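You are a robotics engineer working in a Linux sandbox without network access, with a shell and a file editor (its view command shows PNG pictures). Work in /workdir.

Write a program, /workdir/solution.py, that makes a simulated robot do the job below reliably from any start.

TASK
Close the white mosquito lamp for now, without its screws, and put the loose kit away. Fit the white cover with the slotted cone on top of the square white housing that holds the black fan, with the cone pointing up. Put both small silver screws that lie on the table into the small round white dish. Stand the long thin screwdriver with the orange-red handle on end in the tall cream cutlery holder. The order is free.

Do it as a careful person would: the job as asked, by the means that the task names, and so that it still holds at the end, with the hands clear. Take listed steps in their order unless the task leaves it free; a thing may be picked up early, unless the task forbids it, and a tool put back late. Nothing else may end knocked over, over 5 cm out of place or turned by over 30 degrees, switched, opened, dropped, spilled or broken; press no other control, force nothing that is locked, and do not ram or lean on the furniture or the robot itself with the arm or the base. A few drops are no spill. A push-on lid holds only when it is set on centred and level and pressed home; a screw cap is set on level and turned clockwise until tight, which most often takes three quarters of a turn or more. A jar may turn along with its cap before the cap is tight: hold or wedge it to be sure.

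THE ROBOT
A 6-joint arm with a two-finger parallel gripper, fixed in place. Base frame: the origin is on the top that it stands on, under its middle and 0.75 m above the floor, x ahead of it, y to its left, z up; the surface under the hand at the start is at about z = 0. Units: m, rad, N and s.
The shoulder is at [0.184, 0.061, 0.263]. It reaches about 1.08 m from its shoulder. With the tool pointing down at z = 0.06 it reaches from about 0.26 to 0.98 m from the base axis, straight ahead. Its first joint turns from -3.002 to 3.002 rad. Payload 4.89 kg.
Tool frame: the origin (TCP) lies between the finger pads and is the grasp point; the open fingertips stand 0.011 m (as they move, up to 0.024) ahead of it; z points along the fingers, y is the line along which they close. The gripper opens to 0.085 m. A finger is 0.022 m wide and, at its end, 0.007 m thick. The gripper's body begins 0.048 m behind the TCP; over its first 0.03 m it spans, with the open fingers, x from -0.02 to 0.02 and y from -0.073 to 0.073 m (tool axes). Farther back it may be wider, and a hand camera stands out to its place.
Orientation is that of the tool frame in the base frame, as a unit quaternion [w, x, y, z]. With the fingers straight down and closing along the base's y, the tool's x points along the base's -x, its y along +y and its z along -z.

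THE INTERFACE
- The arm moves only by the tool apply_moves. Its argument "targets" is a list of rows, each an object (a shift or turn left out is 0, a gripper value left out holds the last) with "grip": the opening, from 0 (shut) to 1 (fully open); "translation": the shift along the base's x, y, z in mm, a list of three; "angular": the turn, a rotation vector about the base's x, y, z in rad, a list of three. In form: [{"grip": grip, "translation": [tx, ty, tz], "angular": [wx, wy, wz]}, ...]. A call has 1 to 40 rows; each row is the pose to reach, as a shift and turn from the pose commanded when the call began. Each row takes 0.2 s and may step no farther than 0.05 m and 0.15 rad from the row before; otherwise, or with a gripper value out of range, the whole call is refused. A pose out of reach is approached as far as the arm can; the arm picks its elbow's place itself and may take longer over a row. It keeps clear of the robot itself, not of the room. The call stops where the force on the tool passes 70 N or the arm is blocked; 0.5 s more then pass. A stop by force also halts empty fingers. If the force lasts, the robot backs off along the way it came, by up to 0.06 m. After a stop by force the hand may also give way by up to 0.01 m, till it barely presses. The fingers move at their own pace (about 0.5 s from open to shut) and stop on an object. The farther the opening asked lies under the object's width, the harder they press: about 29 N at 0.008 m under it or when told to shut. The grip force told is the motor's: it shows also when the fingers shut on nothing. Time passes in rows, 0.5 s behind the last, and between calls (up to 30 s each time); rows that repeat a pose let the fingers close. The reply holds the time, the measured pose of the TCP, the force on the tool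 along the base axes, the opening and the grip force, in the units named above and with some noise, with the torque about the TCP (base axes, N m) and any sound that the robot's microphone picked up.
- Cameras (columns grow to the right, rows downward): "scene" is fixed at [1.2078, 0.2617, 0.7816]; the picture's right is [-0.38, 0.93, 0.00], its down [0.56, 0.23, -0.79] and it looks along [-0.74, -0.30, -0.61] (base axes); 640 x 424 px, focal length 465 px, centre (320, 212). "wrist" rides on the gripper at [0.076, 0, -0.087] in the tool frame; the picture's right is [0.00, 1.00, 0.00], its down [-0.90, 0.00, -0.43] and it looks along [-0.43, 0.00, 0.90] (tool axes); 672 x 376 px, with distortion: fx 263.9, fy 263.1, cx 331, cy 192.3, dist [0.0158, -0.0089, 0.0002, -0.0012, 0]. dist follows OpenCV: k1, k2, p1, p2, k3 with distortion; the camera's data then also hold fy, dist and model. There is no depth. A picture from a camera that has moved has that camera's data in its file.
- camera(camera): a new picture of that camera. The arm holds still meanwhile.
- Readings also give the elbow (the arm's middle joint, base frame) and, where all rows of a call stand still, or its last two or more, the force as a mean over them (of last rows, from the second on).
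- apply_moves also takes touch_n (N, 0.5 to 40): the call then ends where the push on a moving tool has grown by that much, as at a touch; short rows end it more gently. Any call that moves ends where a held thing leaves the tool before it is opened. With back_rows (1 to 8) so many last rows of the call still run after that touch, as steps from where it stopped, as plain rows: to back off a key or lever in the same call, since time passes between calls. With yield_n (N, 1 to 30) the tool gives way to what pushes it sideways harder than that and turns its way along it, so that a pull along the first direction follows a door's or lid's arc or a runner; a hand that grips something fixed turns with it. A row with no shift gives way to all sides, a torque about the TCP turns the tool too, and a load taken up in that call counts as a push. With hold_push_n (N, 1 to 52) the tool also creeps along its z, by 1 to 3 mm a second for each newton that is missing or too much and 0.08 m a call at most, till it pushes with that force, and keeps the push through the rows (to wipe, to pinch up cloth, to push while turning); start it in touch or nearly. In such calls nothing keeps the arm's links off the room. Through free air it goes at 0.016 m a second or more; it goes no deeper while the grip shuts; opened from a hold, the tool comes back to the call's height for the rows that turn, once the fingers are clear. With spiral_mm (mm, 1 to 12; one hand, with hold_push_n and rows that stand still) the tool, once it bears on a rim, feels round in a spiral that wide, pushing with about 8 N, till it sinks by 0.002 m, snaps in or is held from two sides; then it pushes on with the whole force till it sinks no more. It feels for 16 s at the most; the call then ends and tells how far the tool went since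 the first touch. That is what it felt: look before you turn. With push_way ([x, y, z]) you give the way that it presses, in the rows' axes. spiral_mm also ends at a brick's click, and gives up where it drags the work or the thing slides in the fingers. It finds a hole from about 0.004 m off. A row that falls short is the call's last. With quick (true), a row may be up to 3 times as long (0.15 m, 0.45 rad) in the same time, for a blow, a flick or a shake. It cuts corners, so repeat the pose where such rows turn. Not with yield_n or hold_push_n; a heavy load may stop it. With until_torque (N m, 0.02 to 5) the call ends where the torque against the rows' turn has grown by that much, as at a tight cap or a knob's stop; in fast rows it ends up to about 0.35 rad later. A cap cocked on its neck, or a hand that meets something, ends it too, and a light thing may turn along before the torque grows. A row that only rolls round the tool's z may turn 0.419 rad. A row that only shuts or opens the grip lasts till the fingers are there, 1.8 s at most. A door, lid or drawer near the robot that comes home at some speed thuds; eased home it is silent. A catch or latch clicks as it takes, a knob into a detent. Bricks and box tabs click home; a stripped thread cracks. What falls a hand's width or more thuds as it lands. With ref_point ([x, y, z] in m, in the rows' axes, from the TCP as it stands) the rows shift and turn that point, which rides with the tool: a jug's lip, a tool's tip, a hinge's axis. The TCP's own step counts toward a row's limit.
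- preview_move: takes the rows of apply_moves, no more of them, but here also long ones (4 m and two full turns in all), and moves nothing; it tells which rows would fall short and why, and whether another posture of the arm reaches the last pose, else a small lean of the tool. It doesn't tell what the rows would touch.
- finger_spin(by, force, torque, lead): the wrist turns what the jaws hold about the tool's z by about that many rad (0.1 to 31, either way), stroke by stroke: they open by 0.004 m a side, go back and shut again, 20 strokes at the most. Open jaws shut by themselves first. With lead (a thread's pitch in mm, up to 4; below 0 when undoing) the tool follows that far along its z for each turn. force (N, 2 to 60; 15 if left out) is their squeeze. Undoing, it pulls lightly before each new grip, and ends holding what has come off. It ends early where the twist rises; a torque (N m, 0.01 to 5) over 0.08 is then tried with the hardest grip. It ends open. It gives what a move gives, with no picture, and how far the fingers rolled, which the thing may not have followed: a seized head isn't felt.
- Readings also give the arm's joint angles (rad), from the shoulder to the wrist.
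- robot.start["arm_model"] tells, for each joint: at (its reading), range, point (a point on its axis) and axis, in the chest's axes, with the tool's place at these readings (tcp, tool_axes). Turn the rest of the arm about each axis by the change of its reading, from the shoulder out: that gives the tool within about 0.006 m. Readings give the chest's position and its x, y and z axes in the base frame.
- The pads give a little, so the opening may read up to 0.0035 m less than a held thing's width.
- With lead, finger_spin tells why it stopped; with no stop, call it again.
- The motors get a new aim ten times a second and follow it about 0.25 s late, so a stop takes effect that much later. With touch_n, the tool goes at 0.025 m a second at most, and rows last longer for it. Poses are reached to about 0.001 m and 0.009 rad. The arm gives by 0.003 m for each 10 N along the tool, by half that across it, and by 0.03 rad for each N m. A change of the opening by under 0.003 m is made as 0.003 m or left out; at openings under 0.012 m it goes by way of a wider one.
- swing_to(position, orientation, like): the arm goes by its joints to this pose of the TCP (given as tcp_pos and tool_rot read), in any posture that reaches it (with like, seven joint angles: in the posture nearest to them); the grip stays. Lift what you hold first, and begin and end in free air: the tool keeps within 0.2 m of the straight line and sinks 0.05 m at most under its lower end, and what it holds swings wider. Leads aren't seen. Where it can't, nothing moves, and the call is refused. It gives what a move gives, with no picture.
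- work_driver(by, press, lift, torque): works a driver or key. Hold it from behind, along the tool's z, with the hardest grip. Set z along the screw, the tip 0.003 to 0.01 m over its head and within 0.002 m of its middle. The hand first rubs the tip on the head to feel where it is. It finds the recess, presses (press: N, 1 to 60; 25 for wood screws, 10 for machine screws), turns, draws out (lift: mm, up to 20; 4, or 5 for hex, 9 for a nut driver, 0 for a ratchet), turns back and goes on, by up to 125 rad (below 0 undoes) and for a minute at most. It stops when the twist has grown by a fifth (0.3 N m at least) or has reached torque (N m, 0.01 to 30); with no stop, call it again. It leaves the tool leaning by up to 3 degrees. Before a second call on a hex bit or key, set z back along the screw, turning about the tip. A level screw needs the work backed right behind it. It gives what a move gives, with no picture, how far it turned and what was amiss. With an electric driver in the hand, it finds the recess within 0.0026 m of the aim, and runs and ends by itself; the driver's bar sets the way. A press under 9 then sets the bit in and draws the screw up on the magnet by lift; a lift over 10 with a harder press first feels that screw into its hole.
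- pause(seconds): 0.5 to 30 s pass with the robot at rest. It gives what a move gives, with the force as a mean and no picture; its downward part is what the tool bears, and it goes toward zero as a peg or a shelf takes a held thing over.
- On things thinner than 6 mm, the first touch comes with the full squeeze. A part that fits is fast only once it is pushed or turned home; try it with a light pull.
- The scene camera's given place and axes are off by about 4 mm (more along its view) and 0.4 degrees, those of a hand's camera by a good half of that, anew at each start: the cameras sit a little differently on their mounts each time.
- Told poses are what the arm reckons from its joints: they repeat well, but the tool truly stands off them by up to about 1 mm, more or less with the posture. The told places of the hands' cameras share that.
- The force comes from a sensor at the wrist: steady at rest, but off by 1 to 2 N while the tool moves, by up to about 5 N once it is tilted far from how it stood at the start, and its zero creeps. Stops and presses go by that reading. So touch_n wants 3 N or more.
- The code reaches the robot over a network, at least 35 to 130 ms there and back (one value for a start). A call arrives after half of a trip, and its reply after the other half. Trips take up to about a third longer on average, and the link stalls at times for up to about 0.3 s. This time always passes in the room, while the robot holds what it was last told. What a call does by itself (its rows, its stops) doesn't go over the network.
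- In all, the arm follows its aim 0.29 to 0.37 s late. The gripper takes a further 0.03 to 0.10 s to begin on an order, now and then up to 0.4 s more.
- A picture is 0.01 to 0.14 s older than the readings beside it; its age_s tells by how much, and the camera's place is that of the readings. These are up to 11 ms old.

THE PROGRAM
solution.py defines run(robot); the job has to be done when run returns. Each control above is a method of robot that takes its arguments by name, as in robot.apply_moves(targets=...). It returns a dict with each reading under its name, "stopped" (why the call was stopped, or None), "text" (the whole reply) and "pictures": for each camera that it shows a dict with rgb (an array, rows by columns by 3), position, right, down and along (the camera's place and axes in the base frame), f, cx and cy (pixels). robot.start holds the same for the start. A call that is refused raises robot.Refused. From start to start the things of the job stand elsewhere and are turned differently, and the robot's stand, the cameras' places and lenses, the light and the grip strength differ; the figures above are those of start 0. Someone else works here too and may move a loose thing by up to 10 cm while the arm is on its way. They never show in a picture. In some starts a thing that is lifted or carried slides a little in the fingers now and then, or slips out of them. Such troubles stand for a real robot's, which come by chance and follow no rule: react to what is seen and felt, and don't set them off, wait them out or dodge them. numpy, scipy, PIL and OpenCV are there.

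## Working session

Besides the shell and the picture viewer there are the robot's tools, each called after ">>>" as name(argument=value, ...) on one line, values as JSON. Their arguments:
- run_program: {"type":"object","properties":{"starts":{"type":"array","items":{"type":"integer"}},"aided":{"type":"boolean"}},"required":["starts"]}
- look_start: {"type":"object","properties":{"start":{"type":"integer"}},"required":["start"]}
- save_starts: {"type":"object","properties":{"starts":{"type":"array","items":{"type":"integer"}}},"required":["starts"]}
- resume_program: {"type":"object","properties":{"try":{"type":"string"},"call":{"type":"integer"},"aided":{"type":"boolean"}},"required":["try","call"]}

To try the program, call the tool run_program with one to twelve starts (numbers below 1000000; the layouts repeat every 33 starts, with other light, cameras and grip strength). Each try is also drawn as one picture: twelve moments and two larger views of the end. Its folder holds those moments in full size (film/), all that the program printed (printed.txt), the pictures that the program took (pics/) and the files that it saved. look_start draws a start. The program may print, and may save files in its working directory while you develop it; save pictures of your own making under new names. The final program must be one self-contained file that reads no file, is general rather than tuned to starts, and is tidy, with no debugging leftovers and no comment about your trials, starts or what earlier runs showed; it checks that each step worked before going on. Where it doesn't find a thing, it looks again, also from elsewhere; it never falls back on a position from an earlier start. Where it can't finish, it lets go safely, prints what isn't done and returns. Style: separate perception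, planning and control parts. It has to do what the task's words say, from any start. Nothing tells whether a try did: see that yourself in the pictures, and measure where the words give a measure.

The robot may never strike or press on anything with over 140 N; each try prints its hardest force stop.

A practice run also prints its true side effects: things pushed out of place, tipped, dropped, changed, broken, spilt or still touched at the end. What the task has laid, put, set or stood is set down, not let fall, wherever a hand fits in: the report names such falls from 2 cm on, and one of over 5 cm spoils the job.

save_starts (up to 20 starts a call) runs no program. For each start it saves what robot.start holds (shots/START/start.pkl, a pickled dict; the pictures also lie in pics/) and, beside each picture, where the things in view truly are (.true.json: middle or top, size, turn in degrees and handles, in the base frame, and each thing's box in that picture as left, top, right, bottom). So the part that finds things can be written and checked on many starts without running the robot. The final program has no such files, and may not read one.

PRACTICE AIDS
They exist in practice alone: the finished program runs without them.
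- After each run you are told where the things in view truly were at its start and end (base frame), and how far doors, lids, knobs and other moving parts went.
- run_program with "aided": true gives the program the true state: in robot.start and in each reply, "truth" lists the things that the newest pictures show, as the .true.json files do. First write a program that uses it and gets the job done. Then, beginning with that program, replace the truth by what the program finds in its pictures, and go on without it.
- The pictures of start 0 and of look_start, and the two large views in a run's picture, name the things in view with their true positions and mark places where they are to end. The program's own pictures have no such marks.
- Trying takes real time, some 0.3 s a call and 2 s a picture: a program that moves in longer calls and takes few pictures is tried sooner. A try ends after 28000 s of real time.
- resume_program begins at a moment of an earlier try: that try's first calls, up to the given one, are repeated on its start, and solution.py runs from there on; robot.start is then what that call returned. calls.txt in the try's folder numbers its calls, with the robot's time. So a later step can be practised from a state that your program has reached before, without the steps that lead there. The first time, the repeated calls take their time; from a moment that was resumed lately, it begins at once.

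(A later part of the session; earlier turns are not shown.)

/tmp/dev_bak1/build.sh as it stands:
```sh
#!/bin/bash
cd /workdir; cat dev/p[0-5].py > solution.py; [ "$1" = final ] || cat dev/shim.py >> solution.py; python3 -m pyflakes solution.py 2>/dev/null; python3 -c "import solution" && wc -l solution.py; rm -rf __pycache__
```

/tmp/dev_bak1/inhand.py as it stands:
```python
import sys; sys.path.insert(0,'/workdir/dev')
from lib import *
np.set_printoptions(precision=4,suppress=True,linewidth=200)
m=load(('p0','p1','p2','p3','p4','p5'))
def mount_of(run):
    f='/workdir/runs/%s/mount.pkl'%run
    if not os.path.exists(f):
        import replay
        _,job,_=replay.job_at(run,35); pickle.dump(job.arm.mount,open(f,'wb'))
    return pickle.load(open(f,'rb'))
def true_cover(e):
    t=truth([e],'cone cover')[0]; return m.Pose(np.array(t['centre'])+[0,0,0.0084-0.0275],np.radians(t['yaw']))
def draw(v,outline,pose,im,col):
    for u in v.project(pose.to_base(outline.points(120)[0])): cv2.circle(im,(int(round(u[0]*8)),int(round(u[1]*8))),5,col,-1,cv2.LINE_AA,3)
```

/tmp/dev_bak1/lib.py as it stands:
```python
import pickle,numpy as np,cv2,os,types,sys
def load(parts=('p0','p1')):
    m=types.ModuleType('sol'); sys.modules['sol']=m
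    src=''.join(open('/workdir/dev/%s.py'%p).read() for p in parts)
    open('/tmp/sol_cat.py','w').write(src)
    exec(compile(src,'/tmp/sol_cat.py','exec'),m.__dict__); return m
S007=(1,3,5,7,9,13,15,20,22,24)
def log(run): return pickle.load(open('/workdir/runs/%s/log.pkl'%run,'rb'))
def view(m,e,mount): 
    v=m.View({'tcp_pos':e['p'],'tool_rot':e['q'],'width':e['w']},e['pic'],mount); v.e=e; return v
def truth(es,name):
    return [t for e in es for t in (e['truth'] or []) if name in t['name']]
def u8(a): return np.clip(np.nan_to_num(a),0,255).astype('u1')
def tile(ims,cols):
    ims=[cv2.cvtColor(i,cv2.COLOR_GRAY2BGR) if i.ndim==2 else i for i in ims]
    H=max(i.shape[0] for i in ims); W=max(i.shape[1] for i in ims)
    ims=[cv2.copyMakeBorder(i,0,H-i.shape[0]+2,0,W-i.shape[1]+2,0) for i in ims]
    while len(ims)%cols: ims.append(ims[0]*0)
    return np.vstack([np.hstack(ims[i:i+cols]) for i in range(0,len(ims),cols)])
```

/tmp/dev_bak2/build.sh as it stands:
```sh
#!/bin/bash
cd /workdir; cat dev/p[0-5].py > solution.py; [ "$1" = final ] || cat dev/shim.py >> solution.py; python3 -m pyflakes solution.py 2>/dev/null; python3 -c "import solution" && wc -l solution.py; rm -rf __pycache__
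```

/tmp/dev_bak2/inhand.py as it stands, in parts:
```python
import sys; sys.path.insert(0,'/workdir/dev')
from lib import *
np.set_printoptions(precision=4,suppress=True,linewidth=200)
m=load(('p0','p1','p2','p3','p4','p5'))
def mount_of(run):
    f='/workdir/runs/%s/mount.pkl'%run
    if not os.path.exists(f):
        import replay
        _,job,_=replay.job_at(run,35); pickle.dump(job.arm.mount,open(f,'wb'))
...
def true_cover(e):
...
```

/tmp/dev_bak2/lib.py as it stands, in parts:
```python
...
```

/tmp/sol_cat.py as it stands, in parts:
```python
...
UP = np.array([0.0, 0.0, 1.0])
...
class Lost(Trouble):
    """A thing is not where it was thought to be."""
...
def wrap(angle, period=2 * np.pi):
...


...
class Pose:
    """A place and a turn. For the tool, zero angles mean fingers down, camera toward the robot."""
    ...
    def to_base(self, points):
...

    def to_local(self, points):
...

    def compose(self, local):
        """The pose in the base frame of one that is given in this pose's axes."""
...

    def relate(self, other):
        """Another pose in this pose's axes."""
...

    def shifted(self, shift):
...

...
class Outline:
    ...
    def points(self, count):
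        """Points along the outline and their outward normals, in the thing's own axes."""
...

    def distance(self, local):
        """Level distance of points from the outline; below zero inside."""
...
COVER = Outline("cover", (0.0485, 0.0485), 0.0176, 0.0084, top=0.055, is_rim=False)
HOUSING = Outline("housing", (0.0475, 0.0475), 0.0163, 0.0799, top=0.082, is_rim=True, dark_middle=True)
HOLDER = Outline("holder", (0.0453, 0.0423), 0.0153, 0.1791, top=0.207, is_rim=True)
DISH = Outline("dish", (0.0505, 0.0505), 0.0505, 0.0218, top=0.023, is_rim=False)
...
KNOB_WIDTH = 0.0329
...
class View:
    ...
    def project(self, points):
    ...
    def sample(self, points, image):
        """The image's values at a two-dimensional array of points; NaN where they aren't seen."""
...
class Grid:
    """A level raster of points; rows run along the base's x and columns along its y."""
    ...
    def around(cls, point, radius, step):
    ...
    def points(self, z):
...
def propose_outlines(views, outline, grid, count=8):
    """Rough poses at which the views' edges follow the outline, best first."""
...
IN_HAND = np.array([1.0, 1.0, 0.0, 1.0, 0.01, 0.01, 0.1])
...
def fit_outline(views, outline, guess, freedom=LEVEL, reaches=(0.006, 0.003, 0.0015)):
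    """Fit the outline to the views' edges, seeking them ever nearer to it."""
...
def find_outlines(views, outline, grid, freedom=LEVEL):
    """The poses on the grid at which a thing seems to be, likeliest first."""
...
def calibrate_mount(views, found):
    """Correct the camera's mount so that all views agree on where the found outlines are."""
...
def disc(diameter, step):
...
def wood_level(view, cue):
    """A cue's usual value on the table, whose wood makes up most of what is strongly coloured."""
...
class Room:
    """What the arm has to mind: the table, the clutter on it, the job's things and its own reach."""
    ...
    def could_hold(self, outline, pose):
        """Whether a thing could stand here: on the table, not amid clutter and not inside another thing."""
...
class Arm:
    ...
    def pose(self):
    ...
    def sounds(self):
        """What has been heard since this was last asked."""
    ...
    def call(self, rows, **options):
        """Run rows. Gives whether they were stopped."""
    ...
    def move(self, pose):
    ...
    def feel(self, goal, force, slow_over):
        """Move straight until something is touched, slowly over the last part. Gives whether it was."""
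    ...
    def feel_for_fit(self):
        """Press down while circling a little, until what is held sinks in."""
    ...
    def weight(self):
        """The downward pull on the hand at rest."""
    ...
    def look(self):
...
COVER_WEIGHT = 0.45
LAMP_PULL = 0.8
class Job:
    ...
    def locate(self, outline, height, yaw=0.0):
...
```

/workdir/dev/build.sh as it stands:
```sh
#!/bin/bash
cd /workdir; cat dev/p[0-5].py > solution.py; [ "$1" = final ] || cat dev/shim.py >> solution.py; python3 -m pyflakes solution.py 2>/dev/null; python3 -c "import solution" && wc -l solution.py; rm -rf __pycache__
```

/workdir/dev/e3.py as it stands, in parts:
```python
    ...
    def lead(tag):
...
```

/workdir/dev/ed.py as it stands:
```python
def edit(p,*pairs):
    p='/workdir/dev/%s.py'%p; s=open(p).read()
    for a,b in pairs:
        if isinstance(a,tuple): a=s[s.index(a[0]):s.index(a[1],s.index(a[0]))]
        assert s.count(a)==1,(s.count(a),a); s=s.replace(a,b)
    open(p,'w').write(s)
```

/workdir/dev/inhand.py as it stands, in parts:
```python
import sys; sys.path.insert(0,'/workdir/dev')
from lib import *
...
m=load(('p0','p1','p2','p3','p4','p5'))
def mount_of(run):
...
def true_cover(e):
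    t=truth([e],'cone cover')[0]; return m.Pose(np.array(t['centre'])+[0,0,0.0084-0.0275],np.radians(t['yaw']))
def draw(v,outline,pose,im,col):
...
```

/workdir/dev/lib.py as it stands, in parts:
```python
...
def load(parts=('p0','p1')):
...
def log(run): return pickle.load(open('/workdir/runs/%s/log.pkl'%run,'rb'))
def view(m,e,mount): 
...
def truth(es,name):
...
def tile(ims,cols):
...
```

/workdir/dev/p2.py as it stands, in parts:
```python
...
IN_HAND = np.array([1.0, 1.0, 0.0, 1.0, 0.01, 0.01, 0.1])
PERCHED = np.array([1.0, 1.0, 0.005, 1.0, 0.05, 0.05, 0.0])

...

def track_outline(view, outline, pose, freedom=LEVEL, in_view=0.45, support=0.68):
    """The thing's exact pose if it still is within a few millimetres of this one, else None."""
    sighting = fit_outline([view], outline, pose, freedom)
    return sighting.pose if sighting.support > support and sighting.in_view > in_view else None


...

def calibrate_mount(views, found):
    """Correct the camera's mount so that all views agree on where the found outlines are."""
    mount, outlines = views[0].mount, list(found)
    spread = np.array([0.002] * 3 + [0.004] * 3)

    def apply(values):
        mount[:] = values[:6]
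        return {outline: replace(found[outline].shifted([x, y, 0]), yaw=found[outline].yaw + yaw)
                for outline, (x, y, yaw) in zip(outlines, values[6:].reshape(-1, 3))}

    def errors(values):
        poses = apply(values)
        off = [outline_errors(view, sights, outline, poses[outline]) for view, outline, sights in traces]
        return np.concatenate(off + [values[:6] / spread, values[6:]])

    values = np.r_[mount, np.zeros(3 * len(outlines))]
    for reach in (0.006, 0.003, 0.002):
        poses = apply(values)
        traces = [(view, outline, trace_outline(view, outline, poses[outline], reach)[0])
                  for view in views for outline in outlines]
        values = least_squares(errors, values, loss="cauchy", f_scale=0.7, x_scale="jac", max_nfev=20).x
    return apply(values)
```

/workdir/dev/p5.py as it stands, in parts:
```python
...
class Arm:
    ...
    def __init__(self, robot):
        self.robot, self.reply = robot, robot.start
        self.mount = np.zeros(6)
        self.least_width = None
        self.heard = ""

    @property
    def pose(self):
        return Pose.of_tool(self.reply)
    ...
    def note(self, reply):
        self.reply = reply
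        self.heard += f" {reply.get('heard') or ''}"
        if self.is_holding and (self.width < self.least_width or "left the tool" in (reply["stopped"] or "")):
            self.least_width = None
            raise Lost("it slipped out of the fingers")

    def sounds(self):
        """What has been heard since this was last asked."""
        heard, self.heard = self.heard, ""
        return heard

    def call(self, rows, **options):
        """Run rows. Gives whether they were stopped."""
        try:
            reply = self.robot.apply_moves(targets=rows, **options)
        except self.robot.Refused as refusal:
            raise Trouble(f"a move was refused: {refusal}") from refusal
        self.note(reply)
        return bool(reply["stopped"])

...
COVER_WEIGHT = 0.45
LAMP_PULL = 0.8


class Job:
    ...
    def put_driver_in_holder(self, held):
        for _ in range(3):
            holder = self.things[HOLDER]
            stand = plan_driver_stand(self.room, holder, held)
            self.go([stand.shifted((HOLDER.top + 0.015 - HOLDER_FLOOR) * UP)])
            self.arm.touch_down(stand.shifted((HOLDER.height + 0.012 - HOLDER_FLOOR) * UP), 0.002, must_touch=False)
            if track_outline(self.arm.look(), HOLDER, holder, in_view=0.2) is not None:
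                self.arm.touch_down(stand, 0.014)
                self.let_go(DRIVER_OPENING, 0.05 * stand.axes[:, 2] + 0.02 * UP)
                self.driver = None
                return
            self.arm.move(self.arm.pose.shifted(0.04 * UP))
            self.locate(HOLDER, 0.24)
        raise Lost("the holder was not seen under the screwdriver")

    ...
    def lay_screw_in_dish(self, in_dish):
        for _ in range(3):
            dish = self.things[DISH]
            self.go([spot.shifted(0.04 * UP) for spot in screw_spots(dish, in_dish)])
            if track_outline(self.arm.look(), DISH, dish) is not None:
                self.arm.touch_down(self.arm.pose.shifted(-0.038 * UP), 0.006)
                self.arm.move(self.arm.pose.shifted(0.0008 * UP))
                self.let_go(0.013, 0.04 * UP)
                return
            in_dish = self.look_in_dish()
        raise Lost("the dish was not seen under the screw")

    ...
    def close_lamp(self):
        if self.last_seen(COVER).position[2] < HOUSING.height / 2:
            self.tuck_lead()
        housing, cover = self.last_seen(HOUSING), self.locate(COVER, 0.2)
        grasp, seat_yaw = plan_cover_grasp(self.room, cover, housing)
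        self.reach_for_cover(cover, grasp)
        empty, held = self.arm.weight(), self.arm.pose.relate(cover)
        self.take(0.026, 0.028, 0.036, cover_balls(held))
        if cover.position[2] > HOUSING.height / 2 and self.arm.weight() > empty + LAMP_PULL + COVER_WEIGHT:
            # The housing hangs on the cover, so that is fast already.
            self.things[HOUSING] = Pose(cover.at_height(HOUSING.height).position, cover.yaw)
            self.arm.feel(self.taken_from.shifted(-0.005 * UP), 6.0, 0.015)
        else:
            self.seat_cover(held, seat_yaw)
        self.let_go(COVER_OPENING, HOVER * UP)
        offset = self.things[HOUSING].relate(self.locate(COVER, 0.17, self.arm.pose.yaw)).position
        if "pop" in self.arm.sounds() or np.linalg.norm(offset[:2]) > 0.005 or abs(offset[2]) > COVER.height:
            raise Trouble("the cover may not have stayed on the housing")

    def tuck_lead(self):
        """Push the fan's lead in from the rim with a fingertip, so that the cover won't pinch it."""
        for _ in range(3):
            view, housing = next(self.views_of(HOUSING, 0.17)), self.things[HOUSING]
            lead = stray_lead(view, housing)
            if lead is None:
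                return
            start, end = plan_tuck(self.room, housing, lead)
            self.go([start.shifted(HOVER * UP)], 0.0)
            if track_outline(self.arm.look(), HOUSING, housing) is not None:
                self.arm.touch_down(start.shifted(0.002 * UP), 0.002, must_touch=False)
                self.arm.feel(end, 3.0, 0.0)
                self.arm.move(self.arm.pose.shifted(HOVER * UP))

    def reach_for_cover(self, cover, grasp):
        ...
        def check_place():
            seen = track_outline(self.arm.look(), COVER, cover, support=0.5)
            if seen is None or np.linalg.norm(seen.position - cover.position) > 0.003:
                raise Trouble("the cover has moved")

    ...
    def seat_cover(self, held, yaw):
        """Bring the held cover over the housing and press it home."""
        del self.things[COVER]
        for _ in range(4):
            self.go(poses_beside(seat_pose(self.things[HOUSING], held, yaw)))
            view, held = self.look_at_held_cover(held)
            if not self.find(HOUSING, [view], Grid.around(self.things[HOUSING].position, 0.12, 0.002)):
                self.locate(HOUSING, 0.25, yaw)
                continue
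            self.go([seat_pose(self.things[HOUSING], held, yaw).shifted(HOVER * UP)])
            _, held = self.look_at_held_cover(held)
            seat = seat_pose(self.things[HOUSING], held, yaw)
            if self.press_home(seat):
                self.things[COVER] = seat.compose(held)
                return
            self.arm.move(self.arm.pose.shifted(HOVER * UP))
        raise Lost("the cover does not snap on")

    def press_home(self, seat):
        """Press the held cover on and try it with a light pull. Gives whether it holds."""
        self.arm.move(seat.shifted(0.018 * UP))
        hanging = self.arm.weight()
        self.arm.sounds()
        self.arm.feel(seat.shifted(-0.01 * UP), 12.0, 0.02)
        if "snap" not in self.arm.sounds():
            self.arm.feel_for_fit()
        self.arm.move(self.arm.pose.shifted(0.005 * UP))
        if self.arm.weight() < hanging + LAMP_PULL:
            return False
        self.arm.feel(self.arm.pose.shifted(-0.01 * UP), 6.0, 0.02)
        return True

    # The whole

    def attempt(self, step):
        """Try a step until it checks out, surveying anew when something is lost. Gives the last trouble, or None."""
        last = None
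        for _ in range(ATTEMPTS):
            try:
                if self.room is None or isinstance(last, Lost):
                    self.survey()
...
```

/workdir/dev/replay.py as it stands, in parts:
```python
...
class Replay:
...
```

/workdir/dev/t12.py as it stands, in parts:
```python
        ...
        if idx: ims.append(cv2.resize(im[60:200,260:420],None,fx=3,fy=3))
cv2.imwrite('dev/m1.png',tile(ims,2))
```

```bash
cd /workdir && python3 - <<'E'
import sys; sys.path.insert(0,'dev')
from lib import *
for r in sorted(os.listdir('runs')):
    if r<'022' or not os.path.exists('runs/%s/log.pkl'%r): continue
    L=log(r); s=''
    k=[i for i,e in enumerate(L) if ('reach_for' in e['tag'] or 'pick_cover' in e['tag'])]
    for e in L[k[0]:]:
        t=e['tag']
        if e['call']=='pause' and 'survey' not in t and 'tuck' not in t and 'locate' not in t:
            s+=' %s%.1f'%('P' if 'press_home' in t else 'h' if 'held' in t else 'W' if 'weight' in t else 'e',e['mean'][2])
        if e['heard']: s+=' '+e['heard']
    print(r[:3],r[9:],s[-150:])
E
```

```text
022 19  e0.5 e0.4 h0.0 h0.4 P0.3 snap P-1.7 e0.3 e0.7 h-1.4 e0.4 e0.8 h-1.6 e0.8 e0.4 h-1.4 e0.6 e0.1 h-1.8 e0.7 e0.5 h-1.4 e0.5 e0.8 h-1.7
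022 22  e0.1 e0.4 h-0.1 h-0.4 P-0.3 snap P-2.1
022 25  e0.1 e0.5 h-0.4 h-0.3 P0.2 snap P-2.3
023 17  e0.1 e0.6 W0.6 h0.4 h0.3 P0.3 snap P-1.6
023 18  e0.2 e0.5 W0.5 h-0.2 h-0.1 P0.2 snap P-2.1
023 21  e-0.0 e0.3 W0.3 h-0.8 h-0.7 P-0.3 snap P-2.7
023 23  e0.1 e0.3 W0.3 h-0.4 h-0.2 P0.3 snap P-2.3
023 26  e0.2 e0.7 W0.8 h-0.3 h-0.1 P0.5 snap P-1.9
023 27  e0.1 e0.5 W0.5 h-0.2 h-0.3 P-0.1 snap P-2.1
023 28  e0.0 e0.3 W0.2 h-0.2 h-0.2 P-0.2 snap P-1.9
023 29  e0.5 e-0.1 W-0.1 h-0.1 h-0.4 P0.1 snap P-1.9
024 22  e0.0 e0.3 W0.3 thud e0.3 e0.1 W0.1 h-0.6 h-0.6 P-0.2 snap P-2.5
025 30  e0.2 e-0.1 e-0.4 W-0.4 thud e-0.2 e0.1 W0.0 h-0.8 h-0.8 P-0.3 snap P-1.8
025 31  e-0.5 e-0.2 W-0.2 e1.1 e-0.1 W-0.2 h-0.4 h-0.8 P-0.3 snap P-2.5
025 32  e0.5 e0.6 W0.6 e0.6 e0.8 W0.8 h-0.1 h-0.1 P0.2 snap P-2.3
025 38  e0.8 e0.7 W0.7 e0.8 e0.2 e0.4 W0.4 e0.4 e0.1 W0.1 h0.2 h0.5 P0.6 snap P-1.7
026 39  e-1.3 e-0.8 W-0.8 h-1.2 e-0.5 e-0.5 W-0.5 h-1.7 h-1.0 W-1.5 e-1.1 e-1.3 W-1.3 W-1.3 h-1.7 h-1.4 P-1.0 snap P-3.5
026 40  e0.3 e0.6 W0.6 e0.7 e0.6 W0.6 h-0.5 h-0.0 W0.3 e0.5 e0.6 W0.6 W-0.4 h-0.2 h-0.1 P0.5 snap P-1.8
026 41  e-0.3 e0.4 W0.3 h-0.5 h-0.7 W-0.5 e0.1 e0.3 W0.3 W-0.8 h-0.9 h-0.5 P-0.1 snap P-2.6
026 42  e-0.1 e0.1 W0.1 h-0.3 h-0.6 W0.3 e-0.2 e0.5 W0.5 W-0.8 e-0.3 e-0.1 e-0.1 e-0.1 e0.1
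```

```bash
cd /workdir && cat > dev/t13.py <<'E'
import sys; sys.path.insert(0,'/workdir/dev')
from inhand import *
from dataclasses import replace
ims=[]
for run in ('026_start39','026_start40','026_start41','026_start42'):
    L=log(run); mo=mount_of(run)
    k=next(i for i,e in enumerate(L) if '_drop' in e['tag'])
    idx=[i for i,e in enumerate(L) if i>k and e['call']=='camera' and 'locate' in e['tag']][:3 if '42' in run else 1]
    for i in idx:
        v=view(m,L[i],mo); T=true_cover(L[i]); o=replace(m.COVER,height=m.COVER_SEATED+0.002); g=m.Grid.around(T.position,0.08,0.002)
        print(run,i,'tilt',truth([L[i]],'cone cover')[0]['tilt'],T.position[2].round(4))
        for name,fr in (('perched',m.PERCHED),('z',m.LEVEL+[0,0,0.001,0,0,0,0]),('level',m.LEVEL)):
            for q in m.propose_outlines([v],o,g)[:1]:
                s=m.fit_outline([v],o,q,fr); print('   ',name,((s.pose.position-T.position)*1e3).round(1),np.degrees([m.wrap(s.pose.yaw-T.yaw,np.pi/2),s.pose.pitch,s.pose.roll]).round(1),'%.2f'%s.support)
        im=cv2.cvtColor(L[i]['pic']['rgb'],cv2.COLOR_RGB2BGR).copy(); u=v.project(T.position).astype(int)
        ims.append(cv2.resize(im[max(u[1]-110,0):u[1]+110,u[0]-110:u[0]+110],None,fx=2,fy=2))
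cv2.imwrite('dev/m1.png',tile(ims,3))
E
python3 dev/t13.py
```

```text
026_start39 258 tilt 0 0.0819
    perched [ 0.2 -0.4 -0.5] [-0.1  0.1  0.2] 0.97
    z [ 0.2 -0.4 -0.6] [-0.1  0.   0. ] 0.98
    level [ 0.1 -1.   2.4] [-0.1  0.   0. ] 0.52
026_start40 238 tilt 0 0.0819
    perched [ 0.5 -0.3 -0.9] [ 0.   0.4 -0.4] 0.97
    z [ 0.4 -0.4 -1.1] [0. 0. 0.] 0.97
    level [ 0.5 -1.1  2.4] [-0.  0.  0.] 0.53
026_start41 235 tilt 0 0.0879
    perched [ 0.4  0.6 -0.6] [-0.3 -0.1  0.1] 1.00
    z [ 0.3  0.6 -0.7] [-0.3  0.   0. ] 1.00
    level [ 1.4  1.1 -3.6] [-0.2  0.   0. ] 0.57
026_start42 235 tilt 3 0.0839
    perched [ 0.9 -0.2 -0.6] [-0.4 -0.3 -2. ] 0.98
    z [ 1.1 -0.1  0.3] [-0.5  0.   0. ] 0.98
    level [ 1.1 -0.1  0.4] [-0.5  0.   0. ] 0.98
026_start42 251 tilt 2 0.0849
    perched [-5.4  0.9  4.9] [  1.9  -2.7 -10.4] 0.83
    z [0.4 0.1 0.1] [-0.  0.  0.] 0.93
    level [ 0.5  0.  -0.6] [-0.1  0.   0. ] 0.93
026_start42 254 tilt 2 0.0849
    perched [-5.2  0.7  4.7] [  1.9  -3.4 -10. ] 0.82
    z [0.4 0.2 0.3] [-0.1  0.   0. ] 0.93
    level [ 0.7  0.1 -0.6] [-0.1  0.   0. ] 0.89
```

View /workdir/dev/m1.png

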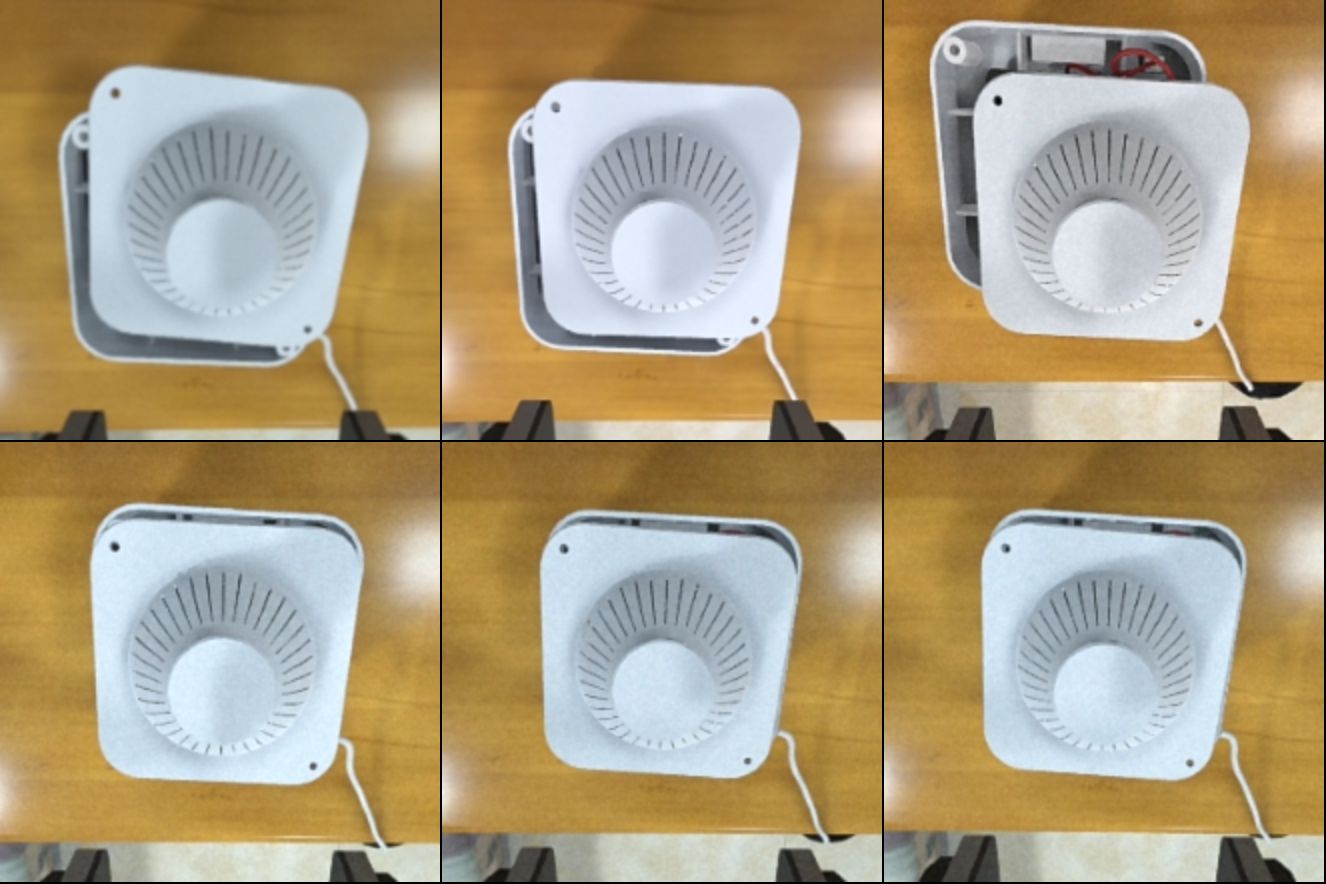

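```bash
cd /workdir && python3 - <<'E'
import sys; sys.path.insert(0,'dev')
from ed import edit
edit('p2',('PERCHED = np.array([1.0, 1.0, 0.005, 1.0, 0.05, 0.05, 0.0])','PERCHED = np.array([1.0, 1.0, 0.001, 1.0, 0.0, 0.0, 0.0])'),
(('def track_outline(','def calibrate_mount('),'''def is_in_place(view, outline, pose, tolerance=0.003, in_view=0.45, support=0.68):
    """Whether the view shows that the thing still has this pose."""
    sighting = fit_outline([view], outline, pose)
    return (sighting.support > support and sighting.in_view > in_view
            and np.linalg.norm(sighting.pose.position - pose.position) < tolerance)


def track_held_cover(view, held, opening):
    """The cover's exact pose in the hand if it still is near this one, else None."""
    squeezed = replace(COVER, squeeze=max(1 - opening / KNOB_WIDTH, 0), squeeze_yaw=np.pi / 2 - held.yaw)
    sighting = fit_outline([view], squeezed, view.tool.compose(held), IN_HAND)
    return view.tool.relate(sighting.pose) if sighting.support > 0.68 and sighting.in_view > 0.3 else None


'''))
edit('p5',
('''        self.heard = ""

    @property
    def pose''','''        self.catch_sound = None

    @property
    def pose'''),
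('''        self.heard += f" {reply.get('heard') or ''}"
''','''        heard = reply.get("heard") or ""
        if "snap" in heard or "pop" in heard:
            self.catch_sound = max(("snap", "pop"), key=heard.rfind)
'''),
(('    def sounds(self):','    def call('),''),
('if track_outline(self.arm.look(), HOLDER, holder, in_view=0.2) is not None:','if is_in_place(self.arm.look(), HOLDER, holder, tolerance=0.008, in_view=0.2):'),
('if track_outline(self.arm.look(), DISH, dish) is not None:','if is_in_place(self.arm.look(), DISH, dish, tolerance=0.005):'),
('if track_outline(self.arm.look(), HOUSING, housing) is not None:','if is_in_place(self.arm.look(), HOUSING, housing):'),
('''            seen = track_outline(self.arm.look(), COVER, cover, support=0.5)
            if seen is None or np.linalg.norm(seen.position - cover.position) > 0.003:
''','''            if not is_in_place(self.arm.look(), COVER, cover, support=0.5):
'''),
('''        if cover.position[2] > HOUSING.height / 2 and self.arm.weight() > empty + LAMP_PULL + COVER_WEIGHT:
            # The housing hangs on the cover, so that is fast already.
''','''        if cover.position[2] > HOUSING.height / 2 and self.cover_is_fast(empty + COVER_WEIGHT):
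'''),
('''        if "pop" in self.arm.sounds() or''','''        if self.arm.catch_sound == "pop" or'''),
('''                self.locate(HOUSING, 0.25, yaw)
                continue
''','''                raise Lost("the housing is not seen beside the cover")
'''),
(('''        self.arm.sounds()
        self.arm.feel(seat''','    # The whole'),'''        self.arm.feel(seat.shifted(-0.01 * UP), 12.0, 0.02)
        if self.arm.catch_sound != "snap":
            self.arm.feel_for_fit()
        self.arm.move(self.arm.pose.shifted(0.005 * UP))
        if not self.cover_is_fast(hanging):
            return False
        self.arm.feel(self.arm.pose.shifted(-0.01 * UP), 6.0, 0.02)
        return True

    def cover_is_fast(self, weight_alone):
        """Whether the housing hangs on the lifted cover. Unless a snap was heard, that must weigh clearly."""
        return self.arm.weight() - weight_alone > (0.9 if self.arm.catch_sound == "snap" else 1.5)

'''),
('LAMP_PULL = 0.8\n',''))
E
dev/build.sh; grep -n "track_outline" dev/p*.py
cat > dev/t14.py <<'E'
"""Margins of the in-place checks and the lead detector, by replaying logged runs through the present code."""
import sys; sys.path.insert(0,'/workdir/dev')
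from replay import *
import io,contextlib
def one(run):
    m=load(('p0','p1','p2','p3','p4','p5')); out=[]; r=Replay(run)
    fit=m.fit_outline; plain=m.is_in_place; lead=m.stray_lead; th=m.track_held_cover; hs=m.handle_shows_in
    def chk(view,o,pose,**k):
        s=fit([view],o,pose); ok=plain(view,o,pose,**k); out.append('%s%s %.2f/%.2f/%.1f'%(o.name[:3],'' if ok else '!!',s.in_view,s.support,np.linalg.norm(s.pose.position-pose.position)*1e3)); return ok
    def ld(view,h):
        plane=m.Grid.around(np.zeros(3),0.07,0.0005).points(0.004); over=np.abs(m.HOUSING.distance(plane)-0.004)<0.008
        out.append('L%d'%(over&(view.sample(h.to_base(plane),view.redness)>m.wood_level(view,view.redness)+0.042)).sum()); return lead(view,h)
    m.is_in_place=chk; m.stray_lead=ld
    b=io.StringIO()
    with contextlib.redirect_stdout(b):
        try: m.run(r)
        except Stop: pass
    return run[:3]+' '+run[9:]+' '+' '.join(out)+(' DIV' if 'DIV' in b.getvalue() else '')
if __name__=='__main__':
    from multiprocessing import Pool
    with Pool(2) as p: print('\n'.join(p.map(one,sys.argv[1:])))
E
python3 dev/t14.py $(ls runs | grep -E '^(023)')
```

```text
1513 solution.py
023 17  DIV
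023 18  DIV
023 21  DIV
023 23  DIV
023 26  DIV
023 27  DIV
023 28  DIV
023 29  DIV
```

```bash
cd /workdir && cat > dev/inhand.py <<'E'
import sys; sys.path.insert(0,'/workdir/dev')
from lib import *
np.set_printoptions(precision=4,suppress=True,linewidth=200)
m=load(('p0','p1','p2','p3','p4','p5'))
sh=np.array([0.06,0,0.263])
def area(step): return m.Grid(sh+[0.15,-0.75,0],sh+[0.85,0.75,0],step)
def mount_of(run):
    f='/workdir/runs/%s/mount.pkl'%run
    if not os.path.exists(f):
        L=log(run); mo=np.zeros(6); k=max(i for i,e in enumerate(L[:45]) if 'calibrate' in e['tag'])
        vs=[view(m,e,mo) for e in L[:k+1] if e['call']=='camera']; room=m.Room(sh,area(0.005),vs[:8],{}); found={}
        for o in m.OUTLINES:
            for p in m.find_outlines(vs[:8],o,area(0.002)):
                if room.could_hold(o,p): found[o]=p; break
        m.calibrate_mount(vs,found); pickle.dump(mo,open(f,'wb'))
    return pickle.load(open(f,'rb'))
def true_cover(e):
    t=truth([e],'cone cover')[0]; return m.Pose(np.array(t['centre'])+[0,0,0.0084-0.0275],np.radians(t['yaw']))
def true_pose(es,o):
    if o is m.COVER: return true_cover(next(e for e in es if truth([e],'cone cover')))
    t=truth(es,{'housing':'housing','holder':'cutlery','dish':'small dish'}[o.name])[0]
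    return m.Pose(np.array([*t['centre'][:2],o.height]),np.radians(t['yaw']+90*(o is m.HOLDER)))
def draw(v,outline,pose,im,col):
    for u in v.project(pose.to_base(outline.points(120)[0])): cv2.circle(im,(int(round(u[0]*8)),int(round(u[1]*8))),5,col,-1,cv2.LINE_AA,3)
E
cat > dev/t14.py <<'E'
"""Margins of the in-place checks, the lead detector and the handle check, against the logged truth."""
import sys; sys.path.insert(0,'/workdir/dev')
from inhand import *
def one(run):
    L=log(run); mo=mount_of(run); out=[]
    for i,e in enumerate(L):
        if e['call']!='camera': continue
        t=e['tag']; o=None; back=L[i::-1]
        if t.endswith('put_driver_in_holder/look'): o=m.HOLDER
        elif t.endswith('lay_screw_in_dish/look'): o=m.DISH
        elif t.endswith('tuck_lead/look'): o=m.HOUSING
        elif 'cover/check_place' in t: o=m.COVER
        if o:
            P=true_pose(back,o); s=m.fit_outline([view(m,e,mo)],o,P); out.append('%s%.1f/%.2f/%.1f'%(o.name[2],s.in_view,s.support,np.linalg.norm(s.pose.position-P.position)*1e3))
        elif 'tuck_lead' in t:
            v=view(m,e,mo); h=m.fit_outline([v],m.HOUSING,true_pose(back,m.HOUSING)).pose
            plane=m.Grid.around(np.zeros(3),0.07,0.0005).points(0.004); over=np.abs(m.HOUSING.distance(plane)-0.004)<0.008
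            out.append('L%d'%(over&(v.sample(h.to_base(plane),v.redness)>m.wood_level(v,v.redness)+0.042)).sum())
        elif 'stand_driver/<genexpr>' in t:
            v=view(m,e,mo); h=true_pose(back,m.HOLDER); g=m.Grid.around(h.position,0.06,0.001); plane=g.points(h.position[2])
            c=(v.sample(plane,v.redness)>0.08)&(m.HOLDER.distance(h.to_local(plane))<-0.002); out.append('H%d'%m.ndimage.binary_opening(c,m.disc(0.007,g.step)).sum())
    return run[:3]+' '+run[9:]+' '+' '.join(out[:13])
if __name__=='__main__':
    from multiprocessing import Pool
    with Pool(2) as p: print('\n'.join(p.map(one,sys.argv[1:])))
E
python3 dev/t14.py $(ls runs | grep -E '^(019|022|023|026)')
```

```text
019 11 l0.4/0.96/1.1 H345 s0.7/0.96/1.3 s0.6/1.00/1.5 L310 u0.8/0.98/0.8 L0 v0.9/1.00/1.2 v0.8/0.87/1.5
019 12 l0.4/0.96/0.9 H367 s0.7/1.00/0.6 s0.7/1.00/0.8 L306 u0.8/0.98/0.6 L0 v0.9/1.00/0.8 v0.8/0.86/0.5
019 14 l0.4/0.96/1.5 H292 s0.7/0.84/1.1 s0.7/0.89/1.3 L322 u0.8/0.99/0.3 L0 v0.9/1.00/1.3 v0.8/0.86/1.2
019 16 l0.4/0.96/2.2 H323 s0.7/0.88/0.6 s0.7/0.95/0.5
019 2 l0.4/0.96/1.4 H318 s0.7/0.92/0.6 s0.7/0.97/0.4 L278 u0.8/0.97/0.8 L0 v1.0/1.00/0.5 L0 v0.9/1.00/0.8 v0.8/0.88/0.8
019 4 l0.4/0.98/1.0 H304 s0.7/0.94/1.3 s0.7/1.00/1.5 L295 u0.9/0.98/0.2 L0 v0.7/1.00/0.8 L0 v0.9/1.00/1.3 v0.8/0.86/1.3
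022 19 l0.4/0.94/1.6 H328 s0.7/0.83/0.5 s0.7/0.84/0.6 L245 u0.8/0.97/0.5 L0 v1.0/0.99/0.4 v0.8/0.78/0.2 v0.9/1.00/0.2 v0.8/0.86/0.6 v0.9/1.00/0.9 v0.8/0.85/1.2
022 22 l0.4/0.98/1.9 H390 s0.7/1.00/0.3 s0.7/0.99/0.3 L245 u1.0/0.95/0.9 L0 v1.0/1.00/0.2 v0.8/0.76/0.1
022 25 l0.4/0.98/1.4 H340 s0.7/0.87/0.5 s0.7/0.91/0.8 s0.7/0.94/0.5 L317 u0.9/0.98/0.7 L0 v0.9/1.00/0.8 v0.8/0.79/0.4
023 17 l0.4/0.92/0.1 H344 s0.7/1.00/2.2 s0.7/0.96/2.1 L283 u0.9/0.98/0.5 L0 v1.0/1.00/1.6 v0.8/0.86/2.0
023 18 l0.4/0.98/1.3 H347 s0.7/0.99/0.9 s0.7/0.94/1.0 L290 u0.9/0.98/0.8 L0 v0.9/1.00/0.6 v0.8/0.86/0.6
023 21 l0.4/0.96/0.7 H334 s0.7/0.94/1.4 s0.7/0.97/1.5 L287 u0.8/0.97/0.6 L0 v0.9/1.00/0.7 v0.8/0.87/0.8
023 23 l0.5/0.96/1.8 H378 s0.7/1.00/0.5 s0.7/1.00/0.5 L296 u0.9/0.99/0.5 L0 v0.9/1.00/0.6 v0.8/0.80/0.3
023 26 l0.4/0.95/1.1 H349 s0.7/0.99/0.7 s0.7/0.96/0.5 L296 u0.9/0.99/0.8 L0 v0.9/1.00/0.8 v0.8/0.85/0.8
023 27 l0.4/0.96/1.4 H363 s0.7/0.94/1.0 s0.7/0.98/1.0 L312 u0.9/0.98/0.7 L0 v0.9/1.00/0.5 v0.8/0.85/0.6
023 28 l0.4/0.96/1.7 H352 s0.7/0.91/0.4 s0.7/0.94/0.2 L319 u0.8/0.97/0.7 L0 v0.9/1.00/0.5 v0.8/0.87/0.5
023 29 l0.4/0.96/1.2 H333 s0.7/0.96/0.7 s0.7/0.95/0.7 L269 u0.8/0.96/0.5 L0 v0.9/1.00/0.5 v0.8/0.87/0.6
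026 39 l0.3/0.93/1.6 l0.4/0.94/1.8 H322 s0.7/0.94/0.7 s0.7/0.96/1.0 s0.7/0.94/0.8 L285 u0.8/0.97/0.8 L0 v0.9/0.93/0.3 v0.8/0.86/0.3 L0 v1.0/1.00/0.7
026 40 l0.0/0.00/0.0 l0.4/0.96/1.6 H321 s0.5/0.98/0.5 s0.7/0.97/0.9 L292 u0.8/0.98/0.6 L0 v0.9/1.00/0.7 v0.8/0.88/0.6 L0 v0.9/1.00/0.8 v0.8/0.87/1.0
026 41 l0.4/0.96/0.9 H365 s1.0/0.81/0.7 s0.7/1.00/0.9 s0.7/0.99/1.0 L316 u0.9/0.99/0.8 L2 v0.9/1.00/0.7 v0.8/0.73/0.4 v0.9/1.00/0.6 v0.8/0.82/0.7
026 42 l0.4/0.96/1.9 H316 s0.5/1.00/1.0 s0.7/0.99/0.9 s0.7/0.94/1.2 L299 u0.9/0.99/0.8 L0 v0.9/1.00/0.6 v0.8/0.86/0.6 v0.9/0.78/1.9 v0.8/0.69/0.9 v0.9/0.97/0.8
```

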